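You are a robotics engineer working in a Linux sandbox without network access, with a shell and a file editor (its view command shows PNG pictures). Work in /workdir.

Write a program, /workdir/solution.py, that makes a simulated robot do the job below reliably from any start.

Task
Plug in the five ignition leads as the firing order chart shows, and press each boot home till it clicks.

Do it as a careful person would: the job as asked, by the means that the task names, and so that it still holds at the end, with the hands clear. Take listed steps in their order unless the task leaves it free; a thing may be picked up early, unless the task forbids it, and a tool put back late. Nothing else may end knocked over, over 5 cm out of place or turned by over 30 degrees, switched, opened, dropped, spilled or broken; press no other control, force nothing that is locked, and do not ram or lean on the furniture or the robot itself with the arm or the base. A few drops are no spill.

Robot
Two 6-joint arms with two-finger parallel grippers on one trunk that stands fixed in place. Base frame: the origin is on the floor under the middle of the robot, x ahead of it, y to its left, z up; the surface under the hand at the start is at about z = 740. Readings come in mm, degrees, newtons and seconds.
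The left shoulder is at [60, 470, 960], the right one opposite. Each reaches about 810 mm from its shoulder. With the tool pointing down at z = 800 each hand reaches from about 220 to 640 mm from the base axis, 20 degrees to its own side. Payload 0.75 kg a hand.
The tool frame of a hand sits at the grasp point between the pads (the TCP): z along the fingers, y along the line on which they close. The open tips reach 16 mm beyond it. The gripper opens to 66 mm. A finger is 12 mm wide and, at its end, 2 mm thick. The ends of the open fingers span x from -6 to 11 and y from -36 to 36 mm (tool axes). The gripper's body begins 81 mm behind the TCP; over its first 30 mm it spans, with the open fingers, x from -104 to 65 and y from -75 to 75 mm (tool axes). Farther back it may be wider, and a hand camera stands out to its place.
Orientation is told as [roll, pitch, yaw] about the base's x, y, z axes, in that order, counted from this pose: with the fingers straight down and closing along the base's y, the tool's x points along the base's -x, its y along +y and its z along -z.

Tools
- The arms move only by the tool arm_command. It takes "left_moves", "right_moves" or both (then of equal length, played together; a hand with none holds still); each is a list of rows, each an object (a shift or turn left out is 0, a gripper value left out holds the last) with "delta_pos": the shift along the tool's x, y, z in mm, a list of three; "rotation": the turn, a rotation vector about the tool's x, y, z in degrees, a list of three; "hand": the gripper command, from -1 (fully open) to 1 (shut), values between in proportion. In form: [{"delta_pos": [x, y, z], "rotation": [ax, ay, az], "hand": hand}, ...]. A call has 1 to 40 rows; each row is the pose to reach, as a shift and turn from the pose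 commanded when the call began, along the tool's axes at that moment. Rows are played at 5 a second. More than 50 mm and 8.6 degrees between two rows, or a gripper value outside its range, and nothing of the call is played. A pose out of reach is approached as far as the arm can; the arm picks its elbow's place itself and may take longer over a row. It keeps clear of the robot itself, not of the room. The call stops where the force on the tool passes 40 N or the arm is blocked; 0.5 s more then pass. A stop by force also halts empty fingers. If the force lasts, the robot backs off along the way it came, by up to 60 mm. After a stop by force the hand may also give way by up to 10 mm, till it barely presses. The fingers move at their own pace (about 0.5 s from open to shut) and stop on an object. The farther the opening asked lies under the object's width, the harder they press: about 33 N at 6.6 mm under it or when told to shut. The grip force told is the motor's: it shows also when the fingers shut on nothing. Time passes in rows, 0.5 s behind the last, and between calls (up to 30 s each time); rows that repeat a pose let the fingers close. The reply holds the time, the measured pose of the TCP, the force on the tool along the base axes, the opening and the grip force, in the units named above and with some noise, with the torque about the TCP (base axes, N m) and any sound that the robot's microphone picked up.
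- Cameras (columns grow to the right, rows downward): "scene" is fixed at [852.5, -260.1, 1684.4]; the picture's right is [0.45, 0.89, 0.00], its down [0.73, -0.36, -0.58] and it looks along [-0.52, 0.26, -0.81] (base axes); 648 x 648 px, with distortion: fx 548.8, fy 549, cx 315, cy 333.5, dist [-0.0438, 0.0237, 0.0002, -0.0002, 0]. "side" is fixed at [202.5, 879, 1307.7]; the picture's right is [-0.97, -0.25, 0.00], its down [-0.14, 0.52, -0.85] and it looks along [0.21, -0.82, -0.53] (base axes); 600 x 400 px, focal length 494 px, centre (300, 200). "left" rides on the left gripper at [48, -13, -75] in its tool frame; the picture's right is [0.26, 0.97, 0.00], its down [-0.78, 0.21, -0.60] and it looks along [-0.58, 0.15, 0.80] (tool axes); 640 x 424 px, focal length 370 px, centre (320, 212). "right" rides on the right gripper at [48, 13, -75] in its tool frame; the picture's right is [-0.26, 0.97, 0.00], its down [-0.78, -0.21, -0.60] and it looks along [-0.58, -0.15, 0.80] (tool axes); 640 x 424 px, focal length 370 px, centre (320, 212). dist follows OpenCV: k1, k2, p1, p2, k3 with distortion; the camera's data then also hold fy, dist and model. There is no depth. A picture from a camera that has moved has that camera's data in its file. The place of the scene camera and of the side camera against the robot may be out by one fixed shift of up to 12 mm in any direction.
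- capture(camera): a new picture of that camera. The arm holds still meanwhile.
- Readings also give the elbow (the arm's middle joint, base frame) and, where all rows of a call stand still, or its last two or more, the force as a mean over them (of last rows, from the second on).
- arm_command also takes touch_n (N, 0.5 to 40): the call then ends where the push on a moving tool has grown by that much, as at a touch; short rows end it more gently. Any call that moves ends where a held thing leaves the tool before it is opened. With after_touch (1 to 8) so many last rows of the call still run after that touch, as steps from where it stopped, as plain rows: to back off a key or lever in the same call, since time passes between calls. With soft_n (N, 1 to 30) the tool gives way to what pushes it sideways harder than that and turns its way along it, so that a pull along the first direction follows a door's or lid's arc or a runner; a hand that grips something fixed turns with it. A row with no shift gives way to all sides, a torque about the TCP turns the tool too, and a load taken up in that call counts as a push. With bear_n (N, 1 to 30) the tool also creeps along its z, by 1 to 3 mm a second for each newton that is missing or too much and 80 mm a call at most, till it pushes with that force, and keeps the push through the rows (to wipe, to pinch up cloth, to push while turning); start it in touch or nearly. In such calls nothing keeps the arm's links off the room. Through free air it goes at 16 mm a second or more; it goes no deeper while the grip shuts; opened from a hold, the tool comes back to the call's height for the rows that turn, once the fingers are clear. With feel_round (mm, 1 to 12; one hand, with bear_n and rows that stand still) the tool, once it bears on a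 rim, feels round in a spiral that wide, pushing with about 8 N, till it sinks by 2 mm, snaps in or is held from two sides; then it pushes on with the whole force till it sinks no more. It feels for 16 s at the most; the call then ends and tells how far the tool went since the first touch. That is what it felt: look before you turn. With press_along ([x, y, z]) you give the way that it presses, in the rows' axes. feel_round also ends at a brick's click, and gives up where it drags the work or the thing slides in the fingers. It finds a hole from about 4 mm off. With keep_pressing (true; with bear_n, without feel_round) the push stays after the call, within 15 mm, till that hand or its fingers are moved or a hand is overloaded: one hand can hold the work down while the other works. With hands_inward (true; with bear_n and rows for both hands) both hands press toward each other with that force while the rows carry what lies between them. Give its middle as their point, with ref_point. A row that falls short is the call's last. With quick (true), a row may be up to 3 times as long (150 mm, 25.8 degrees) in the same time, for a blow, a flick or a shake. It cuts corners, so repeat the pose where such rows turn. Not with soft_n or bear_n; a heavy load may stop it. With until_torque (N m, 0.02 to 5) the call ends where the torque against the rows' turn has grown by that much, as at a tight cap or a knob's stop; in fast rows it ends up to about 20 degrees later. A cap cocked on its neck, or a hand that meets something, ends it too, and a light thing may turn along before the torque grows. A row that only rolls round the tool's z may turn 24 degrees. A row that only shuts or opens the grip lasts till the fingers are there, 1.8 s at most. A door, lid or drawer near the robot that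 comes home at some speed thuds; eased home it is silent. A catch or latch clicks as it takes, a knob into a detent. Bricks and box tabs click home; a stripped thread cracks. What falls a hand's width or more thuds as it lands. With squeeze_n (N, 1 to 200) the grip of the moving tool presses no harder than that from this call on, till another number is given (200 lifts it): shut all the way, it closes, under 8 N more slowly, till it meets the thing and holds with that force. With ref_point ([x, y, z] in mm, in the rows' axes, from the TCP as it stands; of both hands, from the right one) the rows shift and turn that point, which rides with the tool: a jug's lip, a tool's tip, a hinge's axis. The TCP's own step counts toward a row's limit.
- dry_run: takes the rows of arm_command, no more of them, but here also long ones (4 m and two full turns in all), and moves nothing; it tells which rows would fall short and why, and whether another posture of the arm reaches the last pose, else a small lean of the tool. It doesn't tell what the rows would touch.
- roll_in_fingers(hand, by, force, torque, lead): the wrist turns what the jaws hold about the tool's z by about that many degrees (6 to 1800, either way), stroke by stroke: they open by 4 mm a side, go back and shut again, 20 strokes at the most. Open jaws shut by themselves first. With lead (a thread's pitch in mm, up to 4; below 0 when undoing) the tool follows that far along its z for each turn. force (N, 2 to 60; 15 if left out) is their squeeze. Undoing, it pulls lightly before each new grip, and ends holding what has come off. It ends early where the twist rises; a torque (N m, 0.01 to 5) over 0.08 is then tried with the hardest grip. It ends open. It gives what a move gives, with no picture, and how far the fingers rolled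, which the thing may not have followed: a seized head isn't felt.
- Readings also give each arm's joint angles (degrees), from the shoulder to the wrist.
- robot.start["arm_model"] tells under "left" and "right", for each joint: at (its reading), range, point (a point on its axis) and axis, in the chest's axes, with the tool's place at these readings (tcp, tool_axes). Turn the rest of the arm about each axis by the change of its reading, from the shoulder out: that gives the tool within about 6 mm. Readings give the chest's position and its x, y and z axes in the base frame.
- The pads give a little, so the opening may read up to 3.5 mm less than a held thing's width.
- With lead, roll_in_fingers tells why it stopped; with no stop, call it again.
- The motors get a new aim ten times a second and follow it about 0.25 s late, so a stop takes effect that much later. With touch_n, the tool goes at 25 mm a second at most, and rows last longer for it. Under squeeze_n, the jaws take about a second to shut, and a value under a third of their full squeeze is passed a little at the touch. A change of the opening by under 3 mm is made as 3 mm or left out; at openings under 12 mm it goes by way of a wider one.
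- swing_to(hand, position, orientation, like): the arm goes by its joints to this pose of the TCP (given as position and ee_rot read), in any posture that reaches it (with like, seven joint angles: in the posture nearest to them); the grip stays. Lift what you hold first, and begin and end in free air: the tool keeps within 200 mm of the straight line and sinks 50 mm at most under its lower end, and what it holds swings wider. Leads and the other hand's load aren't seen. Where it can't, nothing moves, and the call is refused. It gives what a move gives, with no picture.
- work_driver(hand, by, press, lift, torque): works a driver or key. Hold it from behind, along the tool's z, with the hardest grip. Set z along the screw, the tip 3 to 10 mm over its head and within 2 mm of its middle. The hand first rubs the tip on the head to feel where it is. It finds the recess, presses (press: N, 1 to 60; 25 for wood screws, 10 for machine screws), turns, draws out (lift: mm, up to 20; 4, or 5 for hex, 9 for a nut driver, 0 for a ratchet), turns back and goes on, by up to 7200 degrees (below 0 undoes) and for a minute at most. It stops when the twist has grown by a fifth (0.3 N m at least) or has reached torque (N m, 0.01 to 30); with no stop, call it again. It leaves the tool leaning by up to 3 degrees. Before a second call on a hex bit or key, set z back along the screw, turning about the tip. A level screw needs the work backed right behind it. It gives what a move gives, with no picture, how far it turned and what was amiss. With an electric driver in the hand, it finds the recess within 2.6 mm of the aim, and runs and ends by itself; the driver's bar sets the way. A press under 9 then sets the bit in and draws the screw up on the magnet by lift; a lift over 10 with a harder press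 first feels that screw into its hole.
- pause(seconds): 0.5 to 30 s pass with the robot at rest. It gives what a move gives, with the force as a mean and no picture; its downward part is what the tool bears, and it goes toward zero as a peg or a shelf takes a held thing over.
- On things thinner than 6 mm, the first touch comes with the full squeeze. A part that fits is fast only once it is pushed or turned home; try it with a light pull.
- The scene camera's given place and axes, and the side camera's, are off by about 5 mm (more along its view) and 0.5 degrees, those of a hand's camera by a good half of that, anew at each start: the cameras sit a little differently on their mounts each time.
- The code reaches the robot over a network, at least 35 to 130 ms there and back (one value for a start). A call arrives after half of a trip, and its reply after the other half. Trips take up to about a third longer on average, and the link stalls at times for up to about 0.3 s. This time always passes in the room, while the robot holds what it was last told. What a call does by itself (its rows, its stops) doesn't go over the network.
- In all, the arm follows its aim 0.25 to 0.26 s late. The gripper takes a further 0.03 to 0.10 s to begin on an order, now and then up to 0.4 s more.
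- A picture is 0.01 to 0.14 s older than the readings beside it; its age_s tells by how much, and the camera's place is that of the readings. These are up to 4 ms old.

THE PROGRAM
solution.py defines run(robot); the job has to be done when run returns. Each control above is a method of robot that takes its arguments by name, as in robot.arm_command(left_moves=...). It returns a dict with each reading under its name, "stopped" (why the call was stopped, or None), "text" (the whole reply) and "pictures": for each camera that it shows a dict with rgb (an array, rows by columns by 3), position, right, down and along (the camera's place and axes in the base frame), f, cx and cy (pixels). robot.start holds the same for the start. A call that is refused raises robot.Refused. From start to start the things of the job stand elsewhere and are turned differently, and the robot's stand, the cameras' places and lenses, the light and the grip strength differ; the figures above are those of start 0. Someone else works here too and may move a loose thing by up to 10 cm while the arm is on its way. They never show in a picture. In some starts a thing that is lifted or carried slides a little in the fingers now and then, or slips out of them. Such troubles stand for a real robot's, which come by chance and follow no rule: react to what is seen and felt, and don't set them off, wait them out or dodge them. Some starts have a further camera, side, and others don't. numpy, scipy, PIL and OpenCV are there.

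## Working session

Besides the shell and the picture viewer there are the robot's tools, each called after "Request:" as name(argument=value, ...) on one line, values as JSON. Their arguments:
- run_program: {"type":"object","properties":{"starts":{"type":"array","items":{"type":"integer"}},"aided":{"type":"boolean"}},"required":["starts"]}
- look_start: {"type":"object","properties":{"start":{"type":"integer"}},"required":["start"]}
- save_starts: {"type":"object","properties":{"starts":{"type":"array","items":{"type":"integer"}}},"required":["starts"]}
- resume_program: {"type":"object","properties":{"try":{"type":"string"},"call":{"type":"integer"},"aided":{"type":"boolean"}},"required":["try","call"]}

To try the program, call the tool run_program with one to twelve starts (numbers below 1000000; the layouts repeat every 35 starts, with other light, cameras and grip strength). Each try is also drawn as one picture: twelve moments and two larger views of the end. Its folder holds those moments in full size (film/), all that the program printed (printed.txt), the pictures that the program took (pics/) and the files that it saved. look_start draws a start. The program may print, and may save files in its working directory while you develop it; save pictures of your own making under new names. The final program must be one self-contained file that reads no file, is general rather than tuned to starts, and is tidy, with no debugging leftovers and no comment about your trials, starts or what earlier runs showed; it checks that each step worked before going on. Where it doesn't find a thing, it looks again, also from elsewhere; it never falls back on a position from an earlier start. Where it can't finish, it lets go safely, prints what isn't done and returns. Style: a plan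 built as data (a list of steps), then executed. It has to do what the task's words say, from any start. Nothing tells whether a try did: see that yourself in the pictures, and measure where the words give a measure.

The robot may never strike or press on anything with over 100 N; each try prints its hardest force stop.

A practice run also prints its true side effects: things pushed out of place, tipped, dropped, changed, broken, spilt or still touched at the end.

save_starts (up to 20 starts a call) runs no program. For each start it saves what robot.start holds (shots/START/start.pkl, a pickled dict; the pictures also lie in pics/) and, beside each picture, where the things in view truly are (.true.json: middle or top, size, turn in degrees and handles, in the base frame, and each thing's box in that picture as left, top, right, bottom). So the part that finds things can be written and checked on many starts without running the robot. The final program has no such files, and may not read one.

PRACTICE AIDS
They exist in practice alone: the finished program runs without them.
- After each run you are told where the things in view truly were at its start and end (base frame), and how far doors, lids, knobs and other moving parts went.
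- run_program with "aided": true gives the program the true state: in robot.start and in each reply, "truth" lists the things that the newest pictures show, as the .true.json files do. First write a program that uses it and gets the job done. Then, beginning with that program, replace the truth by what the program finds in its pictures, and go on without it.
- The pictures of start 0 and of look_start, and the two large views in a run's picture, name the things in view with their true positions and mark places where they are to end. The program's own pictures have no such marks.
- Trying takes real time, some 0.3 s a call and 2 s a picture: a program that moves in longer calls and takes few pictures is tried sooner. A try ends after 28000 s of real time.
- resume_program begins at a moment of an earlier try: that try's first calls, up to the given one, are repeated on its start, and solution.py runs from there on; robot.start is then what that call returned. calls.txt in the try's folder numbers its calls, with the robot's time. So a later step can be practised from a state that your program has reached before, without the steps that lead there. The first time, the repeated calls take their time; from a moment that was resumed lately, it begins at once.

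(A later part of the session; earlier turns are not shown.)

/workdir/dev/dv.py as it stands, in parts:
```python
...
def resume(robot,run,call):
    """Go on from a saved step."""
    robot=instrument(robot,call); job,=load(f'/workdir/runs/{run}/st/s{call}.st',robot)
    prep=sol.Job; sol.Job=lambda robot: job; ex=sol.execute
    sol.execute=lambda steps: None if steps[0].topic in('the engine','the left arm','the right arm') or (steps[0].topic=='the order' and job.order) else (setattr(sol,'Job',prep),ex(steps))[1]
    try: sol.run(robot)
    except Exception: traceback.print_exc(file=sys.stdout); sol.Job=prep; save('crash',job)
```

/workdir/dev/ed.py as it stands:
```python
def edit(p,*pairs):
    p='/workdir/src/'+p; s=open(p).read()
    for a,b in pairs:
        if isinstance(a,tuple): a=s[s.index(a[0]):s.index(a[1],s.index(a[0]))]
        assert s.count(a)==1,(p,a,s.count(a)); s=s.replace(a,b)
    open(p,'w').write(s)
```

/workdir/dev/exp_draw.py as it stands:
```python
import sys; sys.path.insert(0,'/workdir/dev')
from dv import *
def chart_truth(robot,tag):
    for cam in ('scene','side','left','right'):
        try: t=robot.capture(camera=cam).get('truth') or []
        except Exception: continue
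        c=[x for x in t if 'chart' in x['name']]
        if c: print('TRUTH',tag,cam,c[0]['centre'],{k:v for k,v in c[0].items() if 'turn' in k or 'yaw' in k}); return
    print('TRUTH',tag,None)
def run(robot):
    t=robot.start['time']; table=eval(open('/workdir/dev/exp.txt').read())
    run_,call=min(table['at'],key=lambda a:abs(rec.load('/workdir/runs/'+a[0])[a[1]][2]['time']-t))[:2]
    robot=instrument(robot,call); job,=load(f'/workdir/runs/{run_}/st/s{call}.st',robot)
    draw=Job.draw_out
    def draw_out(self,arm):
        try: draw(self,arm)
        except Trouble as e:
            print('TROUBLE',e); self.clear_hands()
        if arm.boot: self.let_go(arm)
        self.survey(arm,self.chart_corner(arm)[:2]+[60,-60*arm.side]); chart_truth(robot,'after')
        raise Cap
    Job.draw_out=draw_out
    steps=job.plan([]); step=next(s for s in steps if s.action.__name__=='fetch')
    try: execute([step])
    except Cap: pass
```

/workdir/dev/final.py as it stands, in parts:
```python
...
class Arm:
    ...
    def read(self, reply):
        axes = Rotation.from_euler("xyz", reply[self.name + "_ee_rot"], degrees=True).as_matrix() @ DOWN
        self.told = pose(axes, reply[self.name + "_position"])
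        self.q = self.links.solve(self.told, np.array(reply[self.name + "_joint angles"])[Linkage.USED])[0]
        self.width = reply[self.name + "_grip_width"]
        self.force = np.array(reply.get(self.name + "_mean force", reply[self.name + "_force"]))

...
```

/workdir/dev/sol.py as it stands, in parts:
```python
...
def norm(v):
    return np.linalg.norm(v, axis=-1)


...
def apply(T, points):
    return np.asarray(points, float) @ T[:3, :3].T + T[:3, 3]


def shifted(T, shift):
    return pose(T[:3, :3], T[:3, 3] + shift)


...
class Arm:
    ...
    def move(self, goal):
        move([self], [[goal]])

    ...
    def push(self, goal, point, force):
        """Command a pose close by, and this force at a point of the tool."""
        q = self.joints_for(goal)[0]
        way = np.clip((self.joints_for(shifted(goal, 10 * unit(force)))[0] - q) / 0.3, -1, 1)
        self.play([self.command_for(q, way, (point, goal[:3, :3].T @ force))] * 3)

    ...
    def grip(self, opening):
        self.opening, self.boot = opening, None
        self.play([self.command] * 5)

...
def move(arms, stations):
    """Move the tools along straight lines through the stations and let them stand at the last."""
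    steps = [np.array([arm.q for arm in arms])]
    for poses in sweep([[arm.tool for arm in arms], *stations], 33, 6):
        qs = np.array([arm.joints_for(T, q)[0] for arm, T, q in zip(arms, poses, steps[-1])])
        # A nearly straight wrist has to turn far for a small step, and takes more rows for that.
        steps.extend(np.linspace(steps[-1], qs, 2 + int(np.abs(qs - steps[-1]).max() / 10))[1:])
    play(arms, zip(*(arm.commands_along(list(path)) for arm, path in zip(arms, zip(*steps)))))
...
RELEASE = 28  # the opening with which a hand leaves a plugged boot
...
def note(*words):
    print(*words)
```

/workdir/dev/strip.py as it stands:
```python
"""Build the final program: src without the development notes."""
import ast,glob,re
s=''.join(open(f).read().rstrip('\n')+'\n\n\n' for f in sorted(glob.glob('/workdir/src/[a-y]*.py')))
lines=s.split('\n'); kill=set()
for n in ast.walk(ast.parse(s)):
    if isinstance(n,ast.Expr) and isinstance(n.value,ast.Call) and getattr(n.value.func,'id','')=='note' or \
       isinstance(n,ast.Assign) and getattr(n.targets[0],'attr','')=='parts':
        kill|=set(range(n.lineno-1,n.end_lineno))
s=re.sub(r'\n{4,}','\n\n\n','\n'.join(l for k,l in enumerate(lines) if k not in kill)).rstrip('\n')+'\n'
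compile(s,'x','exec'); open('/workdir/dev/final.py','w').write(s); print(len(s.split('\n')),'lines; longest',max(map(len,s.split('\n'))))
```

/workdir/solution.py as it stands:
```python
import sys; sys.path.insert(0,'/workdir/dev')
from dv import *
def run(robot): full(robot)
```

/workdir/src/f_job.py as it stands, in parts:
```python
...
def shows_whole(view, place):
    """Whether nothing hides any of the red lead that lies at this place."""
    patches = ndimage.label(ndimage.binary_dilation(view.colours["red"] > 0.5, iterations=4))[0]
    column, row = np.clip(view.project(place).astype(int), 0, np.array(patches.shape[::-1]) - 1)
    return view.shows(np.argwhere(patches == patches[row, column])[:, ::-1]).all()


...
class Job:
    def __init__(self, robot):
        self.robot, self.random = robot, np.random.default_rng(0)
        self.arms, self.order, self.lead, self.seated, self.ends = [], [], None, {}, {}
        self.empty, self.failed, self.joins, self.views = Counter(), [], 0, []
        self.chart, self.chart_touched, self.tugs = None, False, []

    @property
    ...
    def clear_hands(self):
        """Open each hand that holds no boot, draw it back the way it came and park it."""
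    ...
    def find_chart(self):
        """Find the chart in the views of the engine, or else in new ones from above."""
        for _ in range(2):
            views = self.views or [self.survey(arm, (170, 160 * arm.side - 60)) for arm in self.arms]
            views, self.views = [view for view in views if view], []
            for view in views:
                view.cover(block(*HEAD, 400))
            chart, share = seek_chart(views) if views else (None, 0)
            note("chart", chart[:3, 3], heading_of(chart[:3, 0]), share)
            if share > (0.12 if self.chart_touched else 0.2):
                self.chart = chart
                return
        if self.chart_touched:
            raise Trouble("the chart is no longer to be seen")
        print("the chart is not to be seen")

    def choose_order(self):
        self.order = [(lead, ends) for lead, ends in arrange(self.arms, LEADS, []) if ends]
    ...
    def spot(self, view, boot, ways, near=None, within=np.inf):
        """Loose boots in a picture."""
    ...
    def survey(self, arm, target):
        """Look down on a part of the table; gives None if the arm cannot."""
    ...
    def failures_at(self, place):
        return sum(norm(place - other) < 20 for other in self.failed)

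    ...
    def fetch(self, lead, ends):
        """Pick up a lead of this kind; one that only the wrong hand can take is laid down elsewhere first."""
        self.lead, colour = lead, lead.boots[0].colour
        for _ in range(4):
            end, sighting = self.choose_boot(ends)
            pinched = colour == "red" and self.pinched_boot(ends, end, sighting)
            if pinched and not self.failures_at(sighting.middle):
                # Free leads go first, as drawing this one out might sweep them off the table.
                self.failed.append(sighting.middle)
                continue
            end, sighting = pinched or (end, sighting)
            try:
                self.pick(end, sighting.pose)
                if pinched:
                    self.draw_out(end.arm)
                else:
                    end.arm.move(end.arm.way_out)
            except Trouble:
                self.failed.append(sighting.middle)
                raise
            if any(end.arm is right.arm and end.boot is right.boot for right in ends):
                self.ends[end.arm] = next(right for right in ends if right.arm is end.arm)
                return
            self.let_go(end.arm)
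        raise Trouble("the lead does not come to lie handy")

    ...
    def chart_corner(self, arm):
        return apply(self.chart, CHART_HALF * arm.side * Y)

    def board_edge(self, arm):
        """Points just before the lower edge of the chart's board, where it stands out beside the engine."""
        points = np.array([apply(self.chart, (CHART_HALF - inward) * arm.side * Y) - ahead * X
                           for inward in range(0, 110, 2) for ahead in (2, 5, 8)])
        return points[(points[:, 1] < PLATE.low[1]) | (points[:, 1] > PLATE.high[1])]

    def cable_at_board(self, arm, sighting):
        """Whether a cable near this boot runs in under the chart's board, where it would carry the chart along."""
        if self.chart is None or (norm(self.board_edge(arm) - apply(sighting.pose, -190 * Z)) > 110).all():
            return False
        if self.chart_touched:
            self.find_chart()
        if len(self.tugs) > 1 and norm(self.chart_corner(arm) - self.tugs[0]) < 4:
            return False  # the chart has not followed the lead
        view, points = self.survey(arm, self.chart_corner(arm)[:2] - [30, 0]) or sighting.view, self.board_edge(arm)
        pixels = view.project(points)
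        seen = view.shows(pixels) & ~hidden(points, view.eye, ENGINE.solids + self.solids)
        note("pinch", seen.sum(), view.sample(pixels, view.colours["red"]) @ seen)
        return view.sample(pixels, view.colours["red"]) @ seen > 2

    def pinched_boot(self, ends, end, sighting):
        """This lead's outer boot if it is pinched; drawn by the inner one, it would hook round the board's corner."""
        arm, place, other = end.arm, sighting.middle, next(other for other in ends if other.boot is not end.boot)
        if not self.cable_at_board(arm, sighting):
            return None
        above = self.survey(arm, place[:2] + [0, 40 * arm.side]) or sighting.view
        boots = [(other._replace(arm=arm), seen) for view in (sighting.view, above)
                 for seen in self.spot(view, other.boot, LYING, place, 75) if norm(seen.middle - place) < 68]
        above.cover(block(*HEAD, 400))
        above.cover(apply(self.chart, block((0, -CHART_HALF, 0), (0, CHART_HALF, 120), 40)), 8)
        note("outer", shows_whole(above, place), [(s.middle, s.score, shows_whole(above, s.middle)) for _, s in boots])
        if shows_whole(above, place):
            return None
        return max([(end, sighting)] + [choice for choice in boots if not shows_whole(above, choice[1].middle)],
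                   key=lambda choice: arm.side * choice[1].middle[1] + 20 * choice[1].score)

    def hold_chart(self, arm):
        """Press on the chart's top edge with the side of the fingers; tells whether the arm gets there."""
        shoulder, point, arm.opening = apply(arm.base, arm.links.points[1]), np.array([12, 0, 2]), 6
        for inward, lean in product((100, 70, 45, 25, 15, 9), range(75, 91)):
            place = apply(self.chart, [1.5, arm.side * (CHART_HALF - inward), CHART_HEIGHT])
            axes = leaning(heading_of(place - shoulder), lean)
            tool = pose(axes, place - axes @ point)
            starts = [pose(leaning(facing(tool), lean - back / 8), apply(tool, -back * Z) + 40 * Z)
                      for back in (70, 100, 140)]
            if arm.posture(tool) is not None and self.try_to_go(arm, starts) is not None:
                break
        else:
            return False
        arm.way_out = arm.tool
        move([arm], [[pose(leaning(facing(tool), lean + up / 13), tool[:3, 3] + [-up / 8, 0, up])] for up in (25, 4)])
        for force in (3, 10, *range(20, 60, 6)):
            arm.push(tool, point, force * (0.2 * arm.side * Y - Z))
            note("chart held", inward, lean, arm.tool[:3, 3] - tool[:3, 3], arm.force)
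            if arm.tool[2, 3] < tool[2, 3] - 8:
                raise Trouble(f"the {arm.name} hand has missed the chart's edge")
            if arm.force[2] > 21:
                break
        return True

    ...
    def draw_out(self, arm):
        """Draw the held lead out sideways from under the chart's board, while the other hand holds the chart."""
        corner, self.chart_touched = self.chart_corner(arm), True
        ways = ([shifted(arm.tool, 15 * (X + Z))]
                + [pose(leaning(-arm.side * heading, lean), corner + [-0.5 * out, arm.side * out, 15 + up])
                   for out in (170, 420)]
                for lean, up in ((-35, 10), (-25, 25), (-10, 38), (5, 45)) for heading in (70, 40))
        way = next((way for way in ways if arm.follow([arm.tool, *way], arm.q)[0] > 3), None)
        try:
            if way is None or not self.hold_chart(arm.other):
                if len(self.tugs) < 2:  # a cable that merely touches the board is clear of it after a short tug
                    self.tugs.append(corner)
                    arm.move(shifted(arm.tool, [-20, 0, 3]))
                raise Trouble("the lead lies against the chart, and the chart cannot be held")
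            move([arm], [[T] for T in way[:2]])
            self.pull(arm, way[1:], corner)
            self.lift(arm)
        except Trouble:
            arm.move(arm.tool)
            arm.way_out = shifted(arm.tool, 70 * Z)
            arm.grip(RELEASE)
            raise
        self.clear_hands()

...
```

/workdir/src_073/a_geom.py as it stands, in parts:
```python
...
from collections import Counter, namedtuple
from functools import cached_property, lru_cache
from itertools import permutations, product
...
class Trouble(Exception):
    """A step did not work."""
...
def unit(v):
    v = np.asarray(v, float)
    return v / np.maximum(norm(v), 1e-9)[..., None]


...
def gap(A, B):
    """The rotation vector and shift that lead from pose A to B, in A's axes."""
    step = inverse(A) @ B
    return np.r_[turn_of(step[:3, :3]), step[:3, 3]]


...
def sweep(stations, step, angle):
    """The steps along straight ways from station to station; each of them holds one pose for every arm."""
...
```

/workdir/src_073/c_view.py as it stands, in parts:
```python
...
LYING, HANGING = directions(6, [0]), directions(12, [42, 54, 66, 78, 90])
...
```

View /workdir/v/a.png

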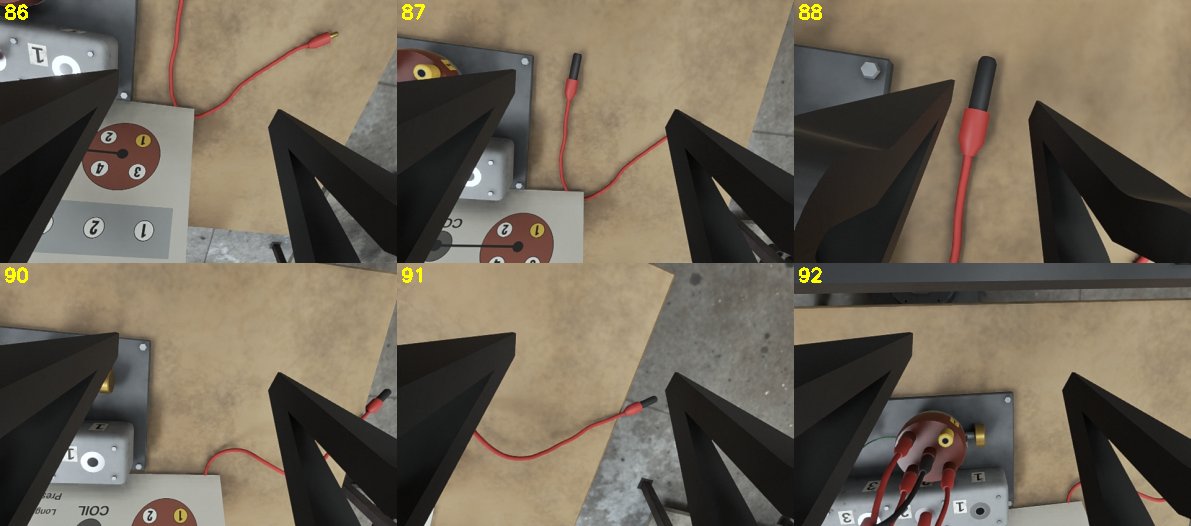

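```bash
cd /workdir/dev; python3 - <<'E'
from ed import edit
edit('f_job.py',
('''        self.chart, self.chart_touched, self.tugs = None, False, []
''','''        self.chart, self.chart_touched, self.tugs, self.drawn = None, False, [], None
'''),
('''            if pinched and not self.failures_at(sighting.middle):''','''            if pinched and not self.chart_touched and not self.failures_at(sighting.middle):'''),
(('''        if self.chart is None or (norm(self.board_edge(arm)''','''        if len(self.tugs) > 1'''),
'''        if self.chart_touched:
            self.find_chart()
        elif self.chart is None or (norm(self.board_edge(arm) - apply(sighting.pose, -190 * Z)) > 110).all():
            return False
'''),
('''        if shows_whole(above, place):
            return None
''','''        if shows_whole(above, place):
            return None
        if self.drawn:
            return self.drawn_boot(ends, arm) or (end, sighting)
'''),
('''    def hold_chart(self, arm):
''','''    def drawn_boot(self, ends, arm):
        """The boot that has been drawn at before, if it still lies about where it was left."""
        boot, place = self.drawn
        view, end = self.survey(arm, place[:2]), next(end for end in ends if end.boot is boot)
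        found = self.spot(view, boot, LYING, place, 120) if view else []
        note("drawn boot", place, [(s.middle, s.score) for s in found])
        return found and (end._replace(arm=arm), max(found, key=lambda sighting: sighting.score))

    def hold_chart(self, arm):
'''),
('''range(20, 60, 6)''','''range(20, 51, 6)'''),
(('''        corner, self.chart_touched = self.chart_corner(arm), True''','''        ways = ('''),
'''        corner, back, self.chart_touched = self.chart_corner(arm), None, True
'''),
('''                   for out in (170, 420)]''','''                   for out in (170, 390)]'''),
('''            move([arm], [[T] for T in way[:2]])
''','''            self.drawn, back = (arm.boot, way[1][:3, 3] * [1, 1, 0]), way[1]
            move([arm], [[T] for T in way[:2]])
'''),
('''            arm.move(arm.tool)
            arm.way_out = shifted(arm.tool, 70 * Z)
''','''            arm.move(back if arm.boot and back is not None else arm.tool)
            arm.way_out = shifted(arm.tool, 70 * Z)
'''))
E
sh build.sh; grep -n "def cable_at_board" -A112 ../src/f_job.py | grep -v "note(" | cut -d- -f2- | cut -c1-130; grep -n "def spot_boots" -A22 ../src/c_view.py
```

```text
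351:    def cable_at_board(self, arm, sighting):
        """Whether a cable near this boot runs in under the chart's board, where it would carry the chart along."""
        if self.chart_touched:
            self.find_chart()
        elif self.chart is None or (norm(self.board_edge(arm) - apply(sighting.pose, -190 * Z)) > 110).all():
            return False
        if len(self.tugs) > 1 and norm(self.chart_corner(arm) - self.tugs[0]) < 4:
            return False  # the chart has not followed the lead
        view, points = self.survey(arm, self.chart_corner(arm)[:2] - [30, 0]) or sighting.view, self.board_edge(arm)
        pixels = view.project(points)
        seen = view.shows(pixels) & ~hidden(points, view.eye, ENGINE.solids + self.solids)
        return view.sample(pixels, view.colours["red"]) @ seen > 2

    def pinched_boot(self, ends, end, sighting):
        """This lead's outer boot if it is pinched; drawn by the inner one, it would hook round the board's corner."""
        arm, place, other = end.arm, sighting.middle, next(other for other in ends if other.boot is not end.boot)
        if not self.cable_at_board(arm, sighting):
            return None
        above = self.survey(arm, place[:2] + [0, 40 * arm.side]) or sighting.view
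        boots = [(other._replace(arm=arm), seen) for view in (sighting.view, above)
                 for seen in self.spot(view, other.boot, LYING, place, 75) if norm(seen.middle - place) < 68]
        above.cover(block(*HEAD, 400))
        above.cover(apply(self.chart, block((0, -CHART_HALF, 0), (0, CHART_HALF, 120), 40)), 8)
        if shows_whole(above, place):
            return None
        if self.drawn:
            return self.drawn_boot(ends, arm) or (end, sighting)
        return max([(end, sighting)] + [choice for choice in boots if not shows_whole(above, choice[1].middle)],
                   key=lambda choice: arm.side * choice[1].middle[1] + 20 * choice[1].score)

    def drawn_boot(self, ends, arm):
        """The boot that has been drawn at before, if it still lies about where it was left."""
        boot, place = self.drawn
        view, end = self.survey(arm, place[:2]), next(end for end in ends if end.boot is boot)
        found = self.spot(view, boot, LYING, place, 120) if view else []
        return found and (end._replace(arm=arm), max(found, key=lambda sighting: sighting.score))

    def hold_chart(self, arm):
        """Press on the chart's top edge with the side of the fingers; tells whether the arm gets there."""
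        shoulder, point, arm.opening = apply(arm.base, arm.links.points[1]), np.array([12, 0, 2]), 6
        for inward, lean in product((100, 70, 45, 25, 15, 9), range(75, 91)):
            place = apply(self.chart, [1.5, arm.side * (CHART_HALF - inward), CHART_HEIGHT])
            axes = leaning(heading_of(place - shoulder), lean)
            tool = pose(axes, place - axes @ point)
            starts = [pose(leaning(facing(tool), lean - back / 8), apply(tool, -back * Z) + 40 * Z)
                      for back in (70, 100, 140)]
            if arm.posture(tool) is not None and self.try_to_go(arm, starts) is not None:
                break
        else:
            return False
        arm.way_out = arm.tool
        move([arm], [[pose(leaning(facing(tool), lean + up / 13), tool[:3, 3] + [-up / 8, 0, up])] for up in (25, 4)])
        for force in (3, 10, *range(20, 51, 6)):
            arm.push(tool, point, force * (0.2 * arm.side * Y - Z))
            if arm.tool[2, 3] < tool[2, 3] - 8:
                raise Trouble(f"the {arm.name} hand has missed the chart's edge")
            if arm.force[2] > 21:
                break
        return True

    @staticmethod
    def pull(arm, way, corner):
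        """Pull steadily away from the chart's corner, and wait for the cable wherever the hand lags far behind."""
        waits = 0
        for T, in sweep([[T] for T in way], 8, 10):
            arm.push(T, np.zeros(3), unit(T[:3, 3] - corner))
            while norm(gap(arm.tool, T)[3:]) > MOST_LAG and waits < 40:
                arm.rest(3)
                waits += 1
            lag = norm(gap(arm.tool, T)[3:])
            if lag > MOST_LAG or arm.other.force[2] < 10:
                break
            if lag < 10 and norm(T[:3, 3] - corner) > 320:
                return
        raise Trouble("the lead does not come out from under the chart")

    def draw_out(self, arm):
        """Draw the held lead out sideways from under the chart's board, while the other hand holds the chart."""
        corner, back, self.chart_touched = self.chart_corner(arm), None, True
        ways = ([shifted(arm.tool, 15 * (X + Z))]
                + [pose(leaning(-arm.side * heading, lean), corner + [-0.5 * out, arm.side * out, 15 + up])
                   for out in (170, 390)]
                for lean, up in ((-35, 10), (-25, 25), (-10, 38), (5, 45)) for heading in (70, 40))
        way = next((way for way in ways if arm.follow([arm.tool, *way], arm.q)[0] > 3), None)
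        try:
            if way is None or not self.hold_chart(arm.other):
                if len(self.tugs) < 2:  # a cable that merely touches the board is clear of it after a short tug
                    self.tugs.append(corner)
                    arm.move(shifted(arm.tool, [-20, 0, 3]))
                raise Trouble("the lead lies against the chart, and the chart cannot be held")
            self.drawn, back = (arm.boot, way[1][:3, 3] * [1, 1, 0]), way[1]
            move([arm], [[T] for T in way[:2]])
            self.pull(arm, way[1:], corner)
            self.lift(arm)
        except Trouble:
            arm.move(back if arm.boot and back is not None else arm.tool)
            arm.way_out = shifted(arm.tool, 70 * Z)
            arm.grip(RELEASE)
            raise
        self.clear_hands()

    def close(self, end, hold):
        arm, opening = end.arm, end.arm.opening
        arm.grip(0)
        if not 2 * end.boot.radius - 4.5 < arm.width < 2 * end.boot.radius + 1.5:
            arm.grip(opening)
            raise Trouble(f"the {arm.name} hand did not close on the boot alone")
337:def spot_boots(view, boot, ways, allowed):
338-    """The boots that point one of these ways and lie at allowed places, best first."""
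339-    guesses = []
340-    for colour, radius, height in ((boot.colour, boot.radius, -11), (boot.pin_colour, boot.pin_radius, boot.pin / 2)):
341-        for pixel, width in blobs(view, colour):
342-            ray = view.rays(pixel)
343-            points = view.on_level(pixel[None], boot.radius) if ways is LYING else view.eye + DEPTHS[:, None] * ray
344-            size = width * ((points - view.eye) @ view.pose[:3, 2]) / view.focal[0] / radius
345-            smallest = 0.3 if colour == "brass" else 0.6
346-            points = points[(size > smallest) & (size < 1.6) & (norm(points - view.eye) < 750)]
347-            points = points[allowed(points)] if len(points) else points
348-            if len(points):
349-                shifts = (-8, -4, 0, 4, 8) if height > 10 else (-4, 0, 4)
350-                k, w, h = (index.ravel() for index in np.meshgrid(range(len(points)), range(len(ways)), shifts))
351-                places = points[k] - ways[w] * (height + h)[:, None]
352-                scores = likeness(view, boot, places, ways[w])
353-                # One picture tells little about the slant along the line of sight, so keep a guess for each.
354-                slants = np.round(3 * ways[w] @ ray)
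355-                for best in ((scores * (slants == slant)).argmax() for slant in set(slants)):
356-                    if scores[best] > max(0.25, 0.7 * scores.max()):
357-                        guesses.append(Sighting(boot, boot_pose(places[best], ways[w[best]]), scores[best], view))
358-
359-    def alike(a, b):
```

```bash
cd /workdir/dev; python3 - <<'E'
from ed import edit
edit('f_job.py',
('''                if len(self.tugs) < 2:  # a cable that merely touches the board is clear of it after a short tug
''','''                # A cable that merely touches the board is clear of it after a short tug.
                if len(self.tugs) < 2 and not self.drawn:
'''),
('''            arm.move(back if arm.boot and back is not None else arm.tool)
            arm.way_out = shifted(arm.tool, 70 * Z)
            arm.grip(RELEASE)
            raise
''','''            with suppress(Trouble):
                arm.move(back if arm.boot and back is not None else arm.tool)
            arm.way_out = shifted(arm.tool, 70 * Z)
            arm.grip(RELEASE)
            raise
'''))
edit('a_geom.py',('from functools import','from contextlib import suppress\nfrom functools import'))
E
sh build.sh; head -32 ../src/a_geom.py; cat > exp_fail.py <<'E'
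import sys; sys.path.insert(0,'/workdir/dev')
from dv import *
import dv
def run(robot):
    real=Job.pull; n=[0]
    def pull(arm,way,corner):
        n[0]+=1
        if n[0]>2: return real(arm,way,corner)
        for T, in sweep([[T] for T in way], 8, 10):
            arm.push(T, np.zeros(3), unit(T[:3, 3] - corner))
            if norm(gap(arm.tool, T)[3:])>35: break
        if n[0]==1: arm.grip(24)
        raise Trouble('made to fail')
    Job.pull=staticmethod(pull); Job.drawn=None
    resume(robot,'073_start402',435)
E
cp exp_fail.py ../solution.py
```

```text
"""Plug in five ignition leads as the firing order chart shows.

All places are in the engine's frame (mm, degrees): the origin is on the table
under the distributor's centre tower, the axes are those of the robot's base.
"""
from collections import Counter, namedtuple
from contextlib import suppress
from functools import cached_property, lru_cache
from itertools import permutations, product

import cv2
import numpy as np
from scipy import ndimage
from scipy.spatial import cKDTree
from scipy.spatial.transform import Rotation

# ------------------------------------------------------------------ geometry

X, Y, Z = np.eye(3)
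DOWN = np.diag([-1.0, 1.0, -1.0])
TABLE_Z = 740.0


class Trouble(Exception):
    """A step did not work."""


def norm(v):
    return np.linalg.norm(v, axis=-1)


def unit(v):
```

Request:
resume_program(try="073_start402", call=435, aided=false)

```text
start 402: the program ran to its end; ended at 1340 s after 295 calls; force stops 0; side effects: none; picture: runs/077_start402/film.png
truly, at the start (base frame, mm): red ignition lead middle [531.0, 514.0, 744.0]; red short boot middle [405.0, 499.0, 748.0], turned 108.0 degrees; red long boot middle [410.0, 446.0, 749.0], turned 108.0 degrees; red ignition lead middle [498.0, 339.0, 746.0]; red short boot middle [374.0, 363.0, 748.0], turned 91.0 degrees; red long boot middle [363.0, 311.0, 749.0], turned 90.0 degrees; red ignition lead middle [442.0, -242.0, 744.0]; red short boot middle [326.0, -193.0, 748.0], turned 79.0 degrees; red long boot middle [304.0, -242.0, 749.0], turned 78.0 degrees; red ignition lead middle [477.0, -457.0, 744.0]; red short boot middle [382.0, -374.0, 748.0], turned 60.0 degrees; red long boot middle [346.0, -413.0, 749.0], turned 60.0 degrees; black ignition lead middle [268.0, 86.0, 744.0]; black short boot middle [263.0, 243.0, 748.0], turned 2.0 degrees; black short boot middle [274.0, -71.0, 748.0], turned -178.0 degrees
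truly, at the end (base frame, mm): red ignition lead middle [444.0, 100.0, 949.0]; red short boot middle [372.0, 84.0, 843.0], turned 92.0 degrees; red long boot middle [508.0, 93.0, 811.0], turned -83.0 degrees; red ignition lead middle [445.0, 166.0, 942.0]; red short boot middle [372.0, 136.0, 843.0], turned -129.0 degrees; red long boot middle [508.0, 178.0, 811.0], turned -53.0 degrees; red ignition lead middle [470.0, 69.0, 952.0]; red short boot middle [424.0, 136.0, 843.0], turned 114.0 degrees; red long boot middle [508.0, 7.0, 811.0], turned 97.0 degrees; red ignition lead middle [478.0, 4.0, 950.0]; red short boot middle [424.0, 84.0, 843.0], turned 33.0 degrees; red long boot middle [508.0, -78.0, 811.0], turned 90.0 degrees; black ignition lead middle [395.0, 40.0, 931.0]; black short boot middle [398.0, 110.0, 843.0], turned -15.0 degrees; black short boot middle [398.0, -40.0, 863.0], turned 138.0 degrees
```

```bash
cd /workdir; grep -E "pinch|outer|chart \[|drawn boot|fetch|stopped|red lead.*:|All|Not" runs/077_start402/log.txt | cut -c1-170; grep drawn runs/077_start402/log.txt | tail -3| cut -c1-150; cd dev; python3 strip.py; cp final.py ../solution.py; cp -r ../src ../src_078; python3 -m pyflakes final.py 2>/dev/null; grep -nE "note|open\(|pickle|truth" final.py
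```

```text
v1@440 chart [172. 31.7 6.3] 1.04 0.24
== red lead 1 fetch call 441 t=809 cpu=2
v8@457 pinch 162 9.82
v9@459 outer False [([-22.65, 252.63, 9.05], 0.76, np.False_), ([-22.46, 252.97, 8.57], 0.91, np.False_)]
red lead 1: made to fail
== red lead 1 fetch call 496 t=901 cpu=4
v19@517 chart [168.7 26. 6.3] 0.67 0.24
v20@520 pinch 153 9.46
v21@522 outer False []
v22@524 drawn boot [ 83.19 411.67 0. ] [([ 42.59, 429.77, 7.96], 0.94)]
red lead 1: made to fail
== red lead 1 fetch call 563 t=1025 cpu=8
v32@582 chart [164.3 19. 6.3] -0.27 0.24
v33@585 pinch 144 9.83
v34@587 outer False []
v35@589 drawn boot [ 81.21 405.99 0. ] [([ 60.96, 430.73, 8.58], 0.92)]
v40@644 chart [191.9 14.7 6.3] -8.56 0.28
v41@647 pinch 135 0.0
All five leads are plugged in.
drawn 1 [ 26.03 506.28 30.73] 1 [ 7.97 -0.69 -6.01] [ 314.15 -150.42 275.98] [ 5.65 7.23 21.57]
drawn 1 [ 22.29 513.59 30.25] 2 [ 7.98 -0.17 -6.16] [ 314.15 -150.42 275.98] [ 4.94 6.72 21.01]
drawn 1 [ 19.56 520.61 30.56] 1 [ 8.23 -0.11 -6.04] [ 314.24 -150.52 275.98] [ 5.04 6.89 21.23]
2112 lines; longest 120
859:        """Use one of the robot's controls and note whether both hands still hold what they held."""
1988:        """Leave a boot that stands in its socket, and note how far it is short of home; lift any other."""
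```

```bash
cd /workdir/dev; python3 - <<'E'
from ed import edit
edit('f_job.py',
('''            arm.grip(RELEASE)
            raise
        self.clear_hands()
''','''            arm.grip(RELEASE)
            raise
        finally:
            if back is not None:
                arm.other.move(shifted(arm.other.tool, 12 * Z))
        self.clear_hands()
'''))
E
sh build.sh; sed -e 's/^    draw=Job.draw_out/    draw=Job.draw_out; Job.drawn=None; lift=Job.lift; mv=Job.clear_hands\n    def lift2(s,a): chart_truth(robot,"freed"); lift(s,a); chart_truth(robot,"lifted")\n    def ch(s): chart_truth(robot,"before clear"); mv(s); chart_truth(robot,"cleared")\n    Job.lift=lift2; Job.clear_hands=ch/' -e "s/('scene','side','left','right')/('side','scene')/" exp_draw.py > ../solution.py
```

```text
(no output)
```

Request:
resume_program(try="073_start402", call=435, aided=true)

```text
start 402: the program ran to its end; ended at 943 s after 88 calls; force stops 0; side effects: none; picture: runs/078_start402/film.png
truly, at the start (base frame, mm): red ignition lead middle [531.0, 514.0, 744.0]; red short boot middle [405.0, 499.0, 748.0], turned 108.0 degrees; red long boot middle [410.0, 446.0, 749.0], turned 108.0 degrees; red ignition lead middle [498.0, 339.0, 746.0]; red short boot middle [374.0, 363.0, 748.0], turned 91.0 degrees; red long boot middle [363.0, 311.0, 749.0], turned 90.0 degrees; red ignition lead middle [442.0, -242.0, 744.0]; red short boot middle [326.0, -193.0, 748.0], turned 79.0 degrees; red long boot middle [304.0, -242.0, 749.0], turned 78.0 degrees; red ignition lead middle [477.0, -457.0, 744.0]; red short boot middle [382.0, -374.0, 748.0], turned 60.0 degrees; red long boot middle [346.0, -413.0, 749.0], turned 60.0 degrees; black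 ignition lead middle [268.0, 86.0, 744.0]; black short boot middle [263.0, 243.0, 748.0], turned 2.0 degrees; black short boot middle [274.0, -71.0, 748.0], turned -178.0 degrees
truly, at the end (base frame, mm): red ignition lead middle [444.0, 100.0, 949.0]; red short boot middle [372.0, 84.0, 843.0], turned 92.0 degrees; red long boot middle [508.0, 93.0, 811.0], turned -83.0 degrees; red ignition lead middle [471.0, 442.0, 744.0]; red short boot middle [340.0, 374.0, 748.0], turned 119.0 degrees; red long boot middle [458.0, 304.0, 749.0], turned 160.0 degrees; red ignition lead middle [470.0, 69.0, 952.0]; red short boot middle [424.0, 136.0, 843.0], turned 114.0 degrees; red long boot middle [508.0, 7.0, 811.0], turned 97.0 degrees; red ignition lead middle [478.0, 4.0, 950.0]; red short boot middle [424.0, 84.0, 843.0], turned 33.0 degrees; red long boot middle [508.0, -78.0, 811.0], turned 90.0 degrees; black ignition lead middle [395.0, 40.0, 931.0]; black short boot middle [398.0, 110.0, 843.0], turned -15.0 degrees; black short boot middle [398.0, -40.0, 863.0], turned 138.0 degrees; firing order chart middle [663.0, 156.0, 873.0], turned -89.0 degrees
```

```bash
cd /workdir; grep -E "TRUTH|TROUBLE|stopped|Error" runs/078_start402/log.txt | cut -c1-170; grep drawn runs/078_start402/log.txt | tail -4| cut -c1-150
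```

```text
TRUTH freed side [655.0, 157.0, 886.0] {'yaw': -87.0}
TRUTH lifted side [657.0, 156.0, 886.0] {'yaw': -88.0}
TRUTH before clear side [663.0, 156.0, 873.0] {'yaw': -89.0}
TRUTH cleared None
TRUTH freed None
TRUTH lifted None
TRUTH before clear side [663.0, 156.0, 873.0] {'yaw': -89.0}
TRUTH cleared None
v10@522 TRUTH after side [663.0, 156.0, 873.0] {'yaw': -89.0}
drawn 5 [ 47.4 475.32 30.72] 39 [ 12.56 -15.93 -4.97] [ 319.01 -143.1 276.58] [-0.03 5.72 21.34]
drawn 5 [ 46.17 475.96 30.15] 46 [ 14.75 -19.54 -5.05] [ 318.89 -142.96 276.6 ] [-0.33 5.33 20.9 ]
drawn 9 [ 24.22 529.63 34.75] 6 [ 6.75 -12.1 -1.64] [ 318.76 -142.42 276.31] [-1.28 4.48 21.13]
drawn 9 [ 20.66 533.13 33.17] 3 [ 4.98 -0.3 -1.43] [ 318.86 -142.52 276.31] [-1.56 4.13 21.8 ]
```

```bash
cd /workdir; python3 dev/strip.py; cp dev/final.py solution.py; rm -rf src_078; cp -r src src_079; cp solution.py dev/final_079.py; python3 - <<'E'
import ast,re,collections
s=open('solution.py').read(); t=ast.parse(s)
names=collections.Counter(re.findall(r'[A-Za-z_]\w*',s))
print('used once:',[n.name for n in ast.walk(t) if isinstance(n,(ast.FunctionDef,ast.ClassDef)) and names[n.name]<2],[x.id for n in ast.walk(t) if isinstance(n,ast.Assign) for y in n.targets for x in ast.walk(y) if isinstance(x,ast.Name) and names[x.id]<2])
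for f in ast.walk(t):
    if isinstance(f,ast.FunctionDef):
        st={x.id for x in ast.walk(f) if isinstance(x,ast.Name) and isinstance(x.ctx,ast.Store)}; ld={x.id for x in ast.walk(f) if isinstance(x,ast.Name) and isinstance(x.ctx,ast.Load)}
        if st-ld-{'_'}: print('unused in',f.name,st-ld-{'_'})
E
grep -n "#" solution.py | grep -v -- "-----" | sed 's/^\([0-9]*\):.*# /\1 /' | cut -c1-130; grep -n "print(" solution.py
```

```text
2115 lines; longest 120
used once: [] []
213 As on the chart, the towers follow the firing order clockwise from the yellow one.
274 The chart's frame sits in the middle of its board's lower edge, with z up the board and x into it.
312 A rim seen edge-on counts once, and the chamfer shows only against the background.
369 brightness, redness, yellowness
498 in steps of three pixels
609 Much of the background is dark, so black beside a boot tells little against it.
674 Of the paths that end alike, only the best is followed further.
704 One picture tells little about the slant along the line of sight, so keep a guess for each.
728 a point and a force in the tool's frame
729 One finger as seen in the tool's frame, with its pad at y = 0.
748 carries the arms and may overhang the table; in the base frame
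779 kg
780 degrees per N m
781 degrees
834 How far off the joint readings, the camera's mount and the base may be.
849 What the readings tell
931 Looking
967 Moving
1048 A nearly straight wrist has to turn far for a small step, and takes more rows for that.
1056 A short boot goes in first, since it is the easier one to draw out again.
1060 One end of a lead: the hand that plugs it in, with what heading and at what angle to the fingers.
1061 A hand that holds its boot askew may have to stop short of home and take it anew.
1063 the opening with which a hand leaves a plugged boot
1064 how deep a boot has to be in its socket to stand by itself
1065 how far in from the fingers' corner a boot's axis lies
1066 between the fingers and a boot, by the length of its pin
1209 A cable that runs off low behind a hand catches on the gripper's motor.
1273 heading (toward the arm's own side), lean, camera distance
1276 Where the cameras look for loose boots: beside the engine, in front of it and farther out.
1282 About where the other boot hangs when this one is held: ahead of, left of and above the hand.
1284 Views of a hanging boot: heading (toward the other hand), lean, distance, how far off the boot may be.
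1287 how far a pulling hand may trail its command; much more, and the robot takes the arm for blocked
1348 Getting about
1407 Getting ready
1461 Picking a lead up
1560 Free leads go first, as drawing this one out might sweep them off the table.
1604 Freeing a lead from under the chart
1622 the chart has not followed the lead
1701 A cable that merely touches the board is clear of it after a short tug.
1766 Taking the other end
1820 The gripper's body would push a cable aside that bows toward it.
1827 how far the holder stands behind
1887 The gripper's motor has met the cable and pushes the boot away.
1906 Plugging in
1911 a boot that the other hand can hold up again is not kept askew
1952 a plugged cable may push the hand aside
1997 A light push keeps a short boot from being lifted by a hand that lies on a plugged cable.
2055 The plan
2087 how often one topic may go wrong
1456:        print("the chart is not to be seen")
2096:            print(f"{step.topic}: {trouble}")
2114:    print("Not plugged in: " + ", ".join(missing) if missing else "All five leads are plugged in.")
```

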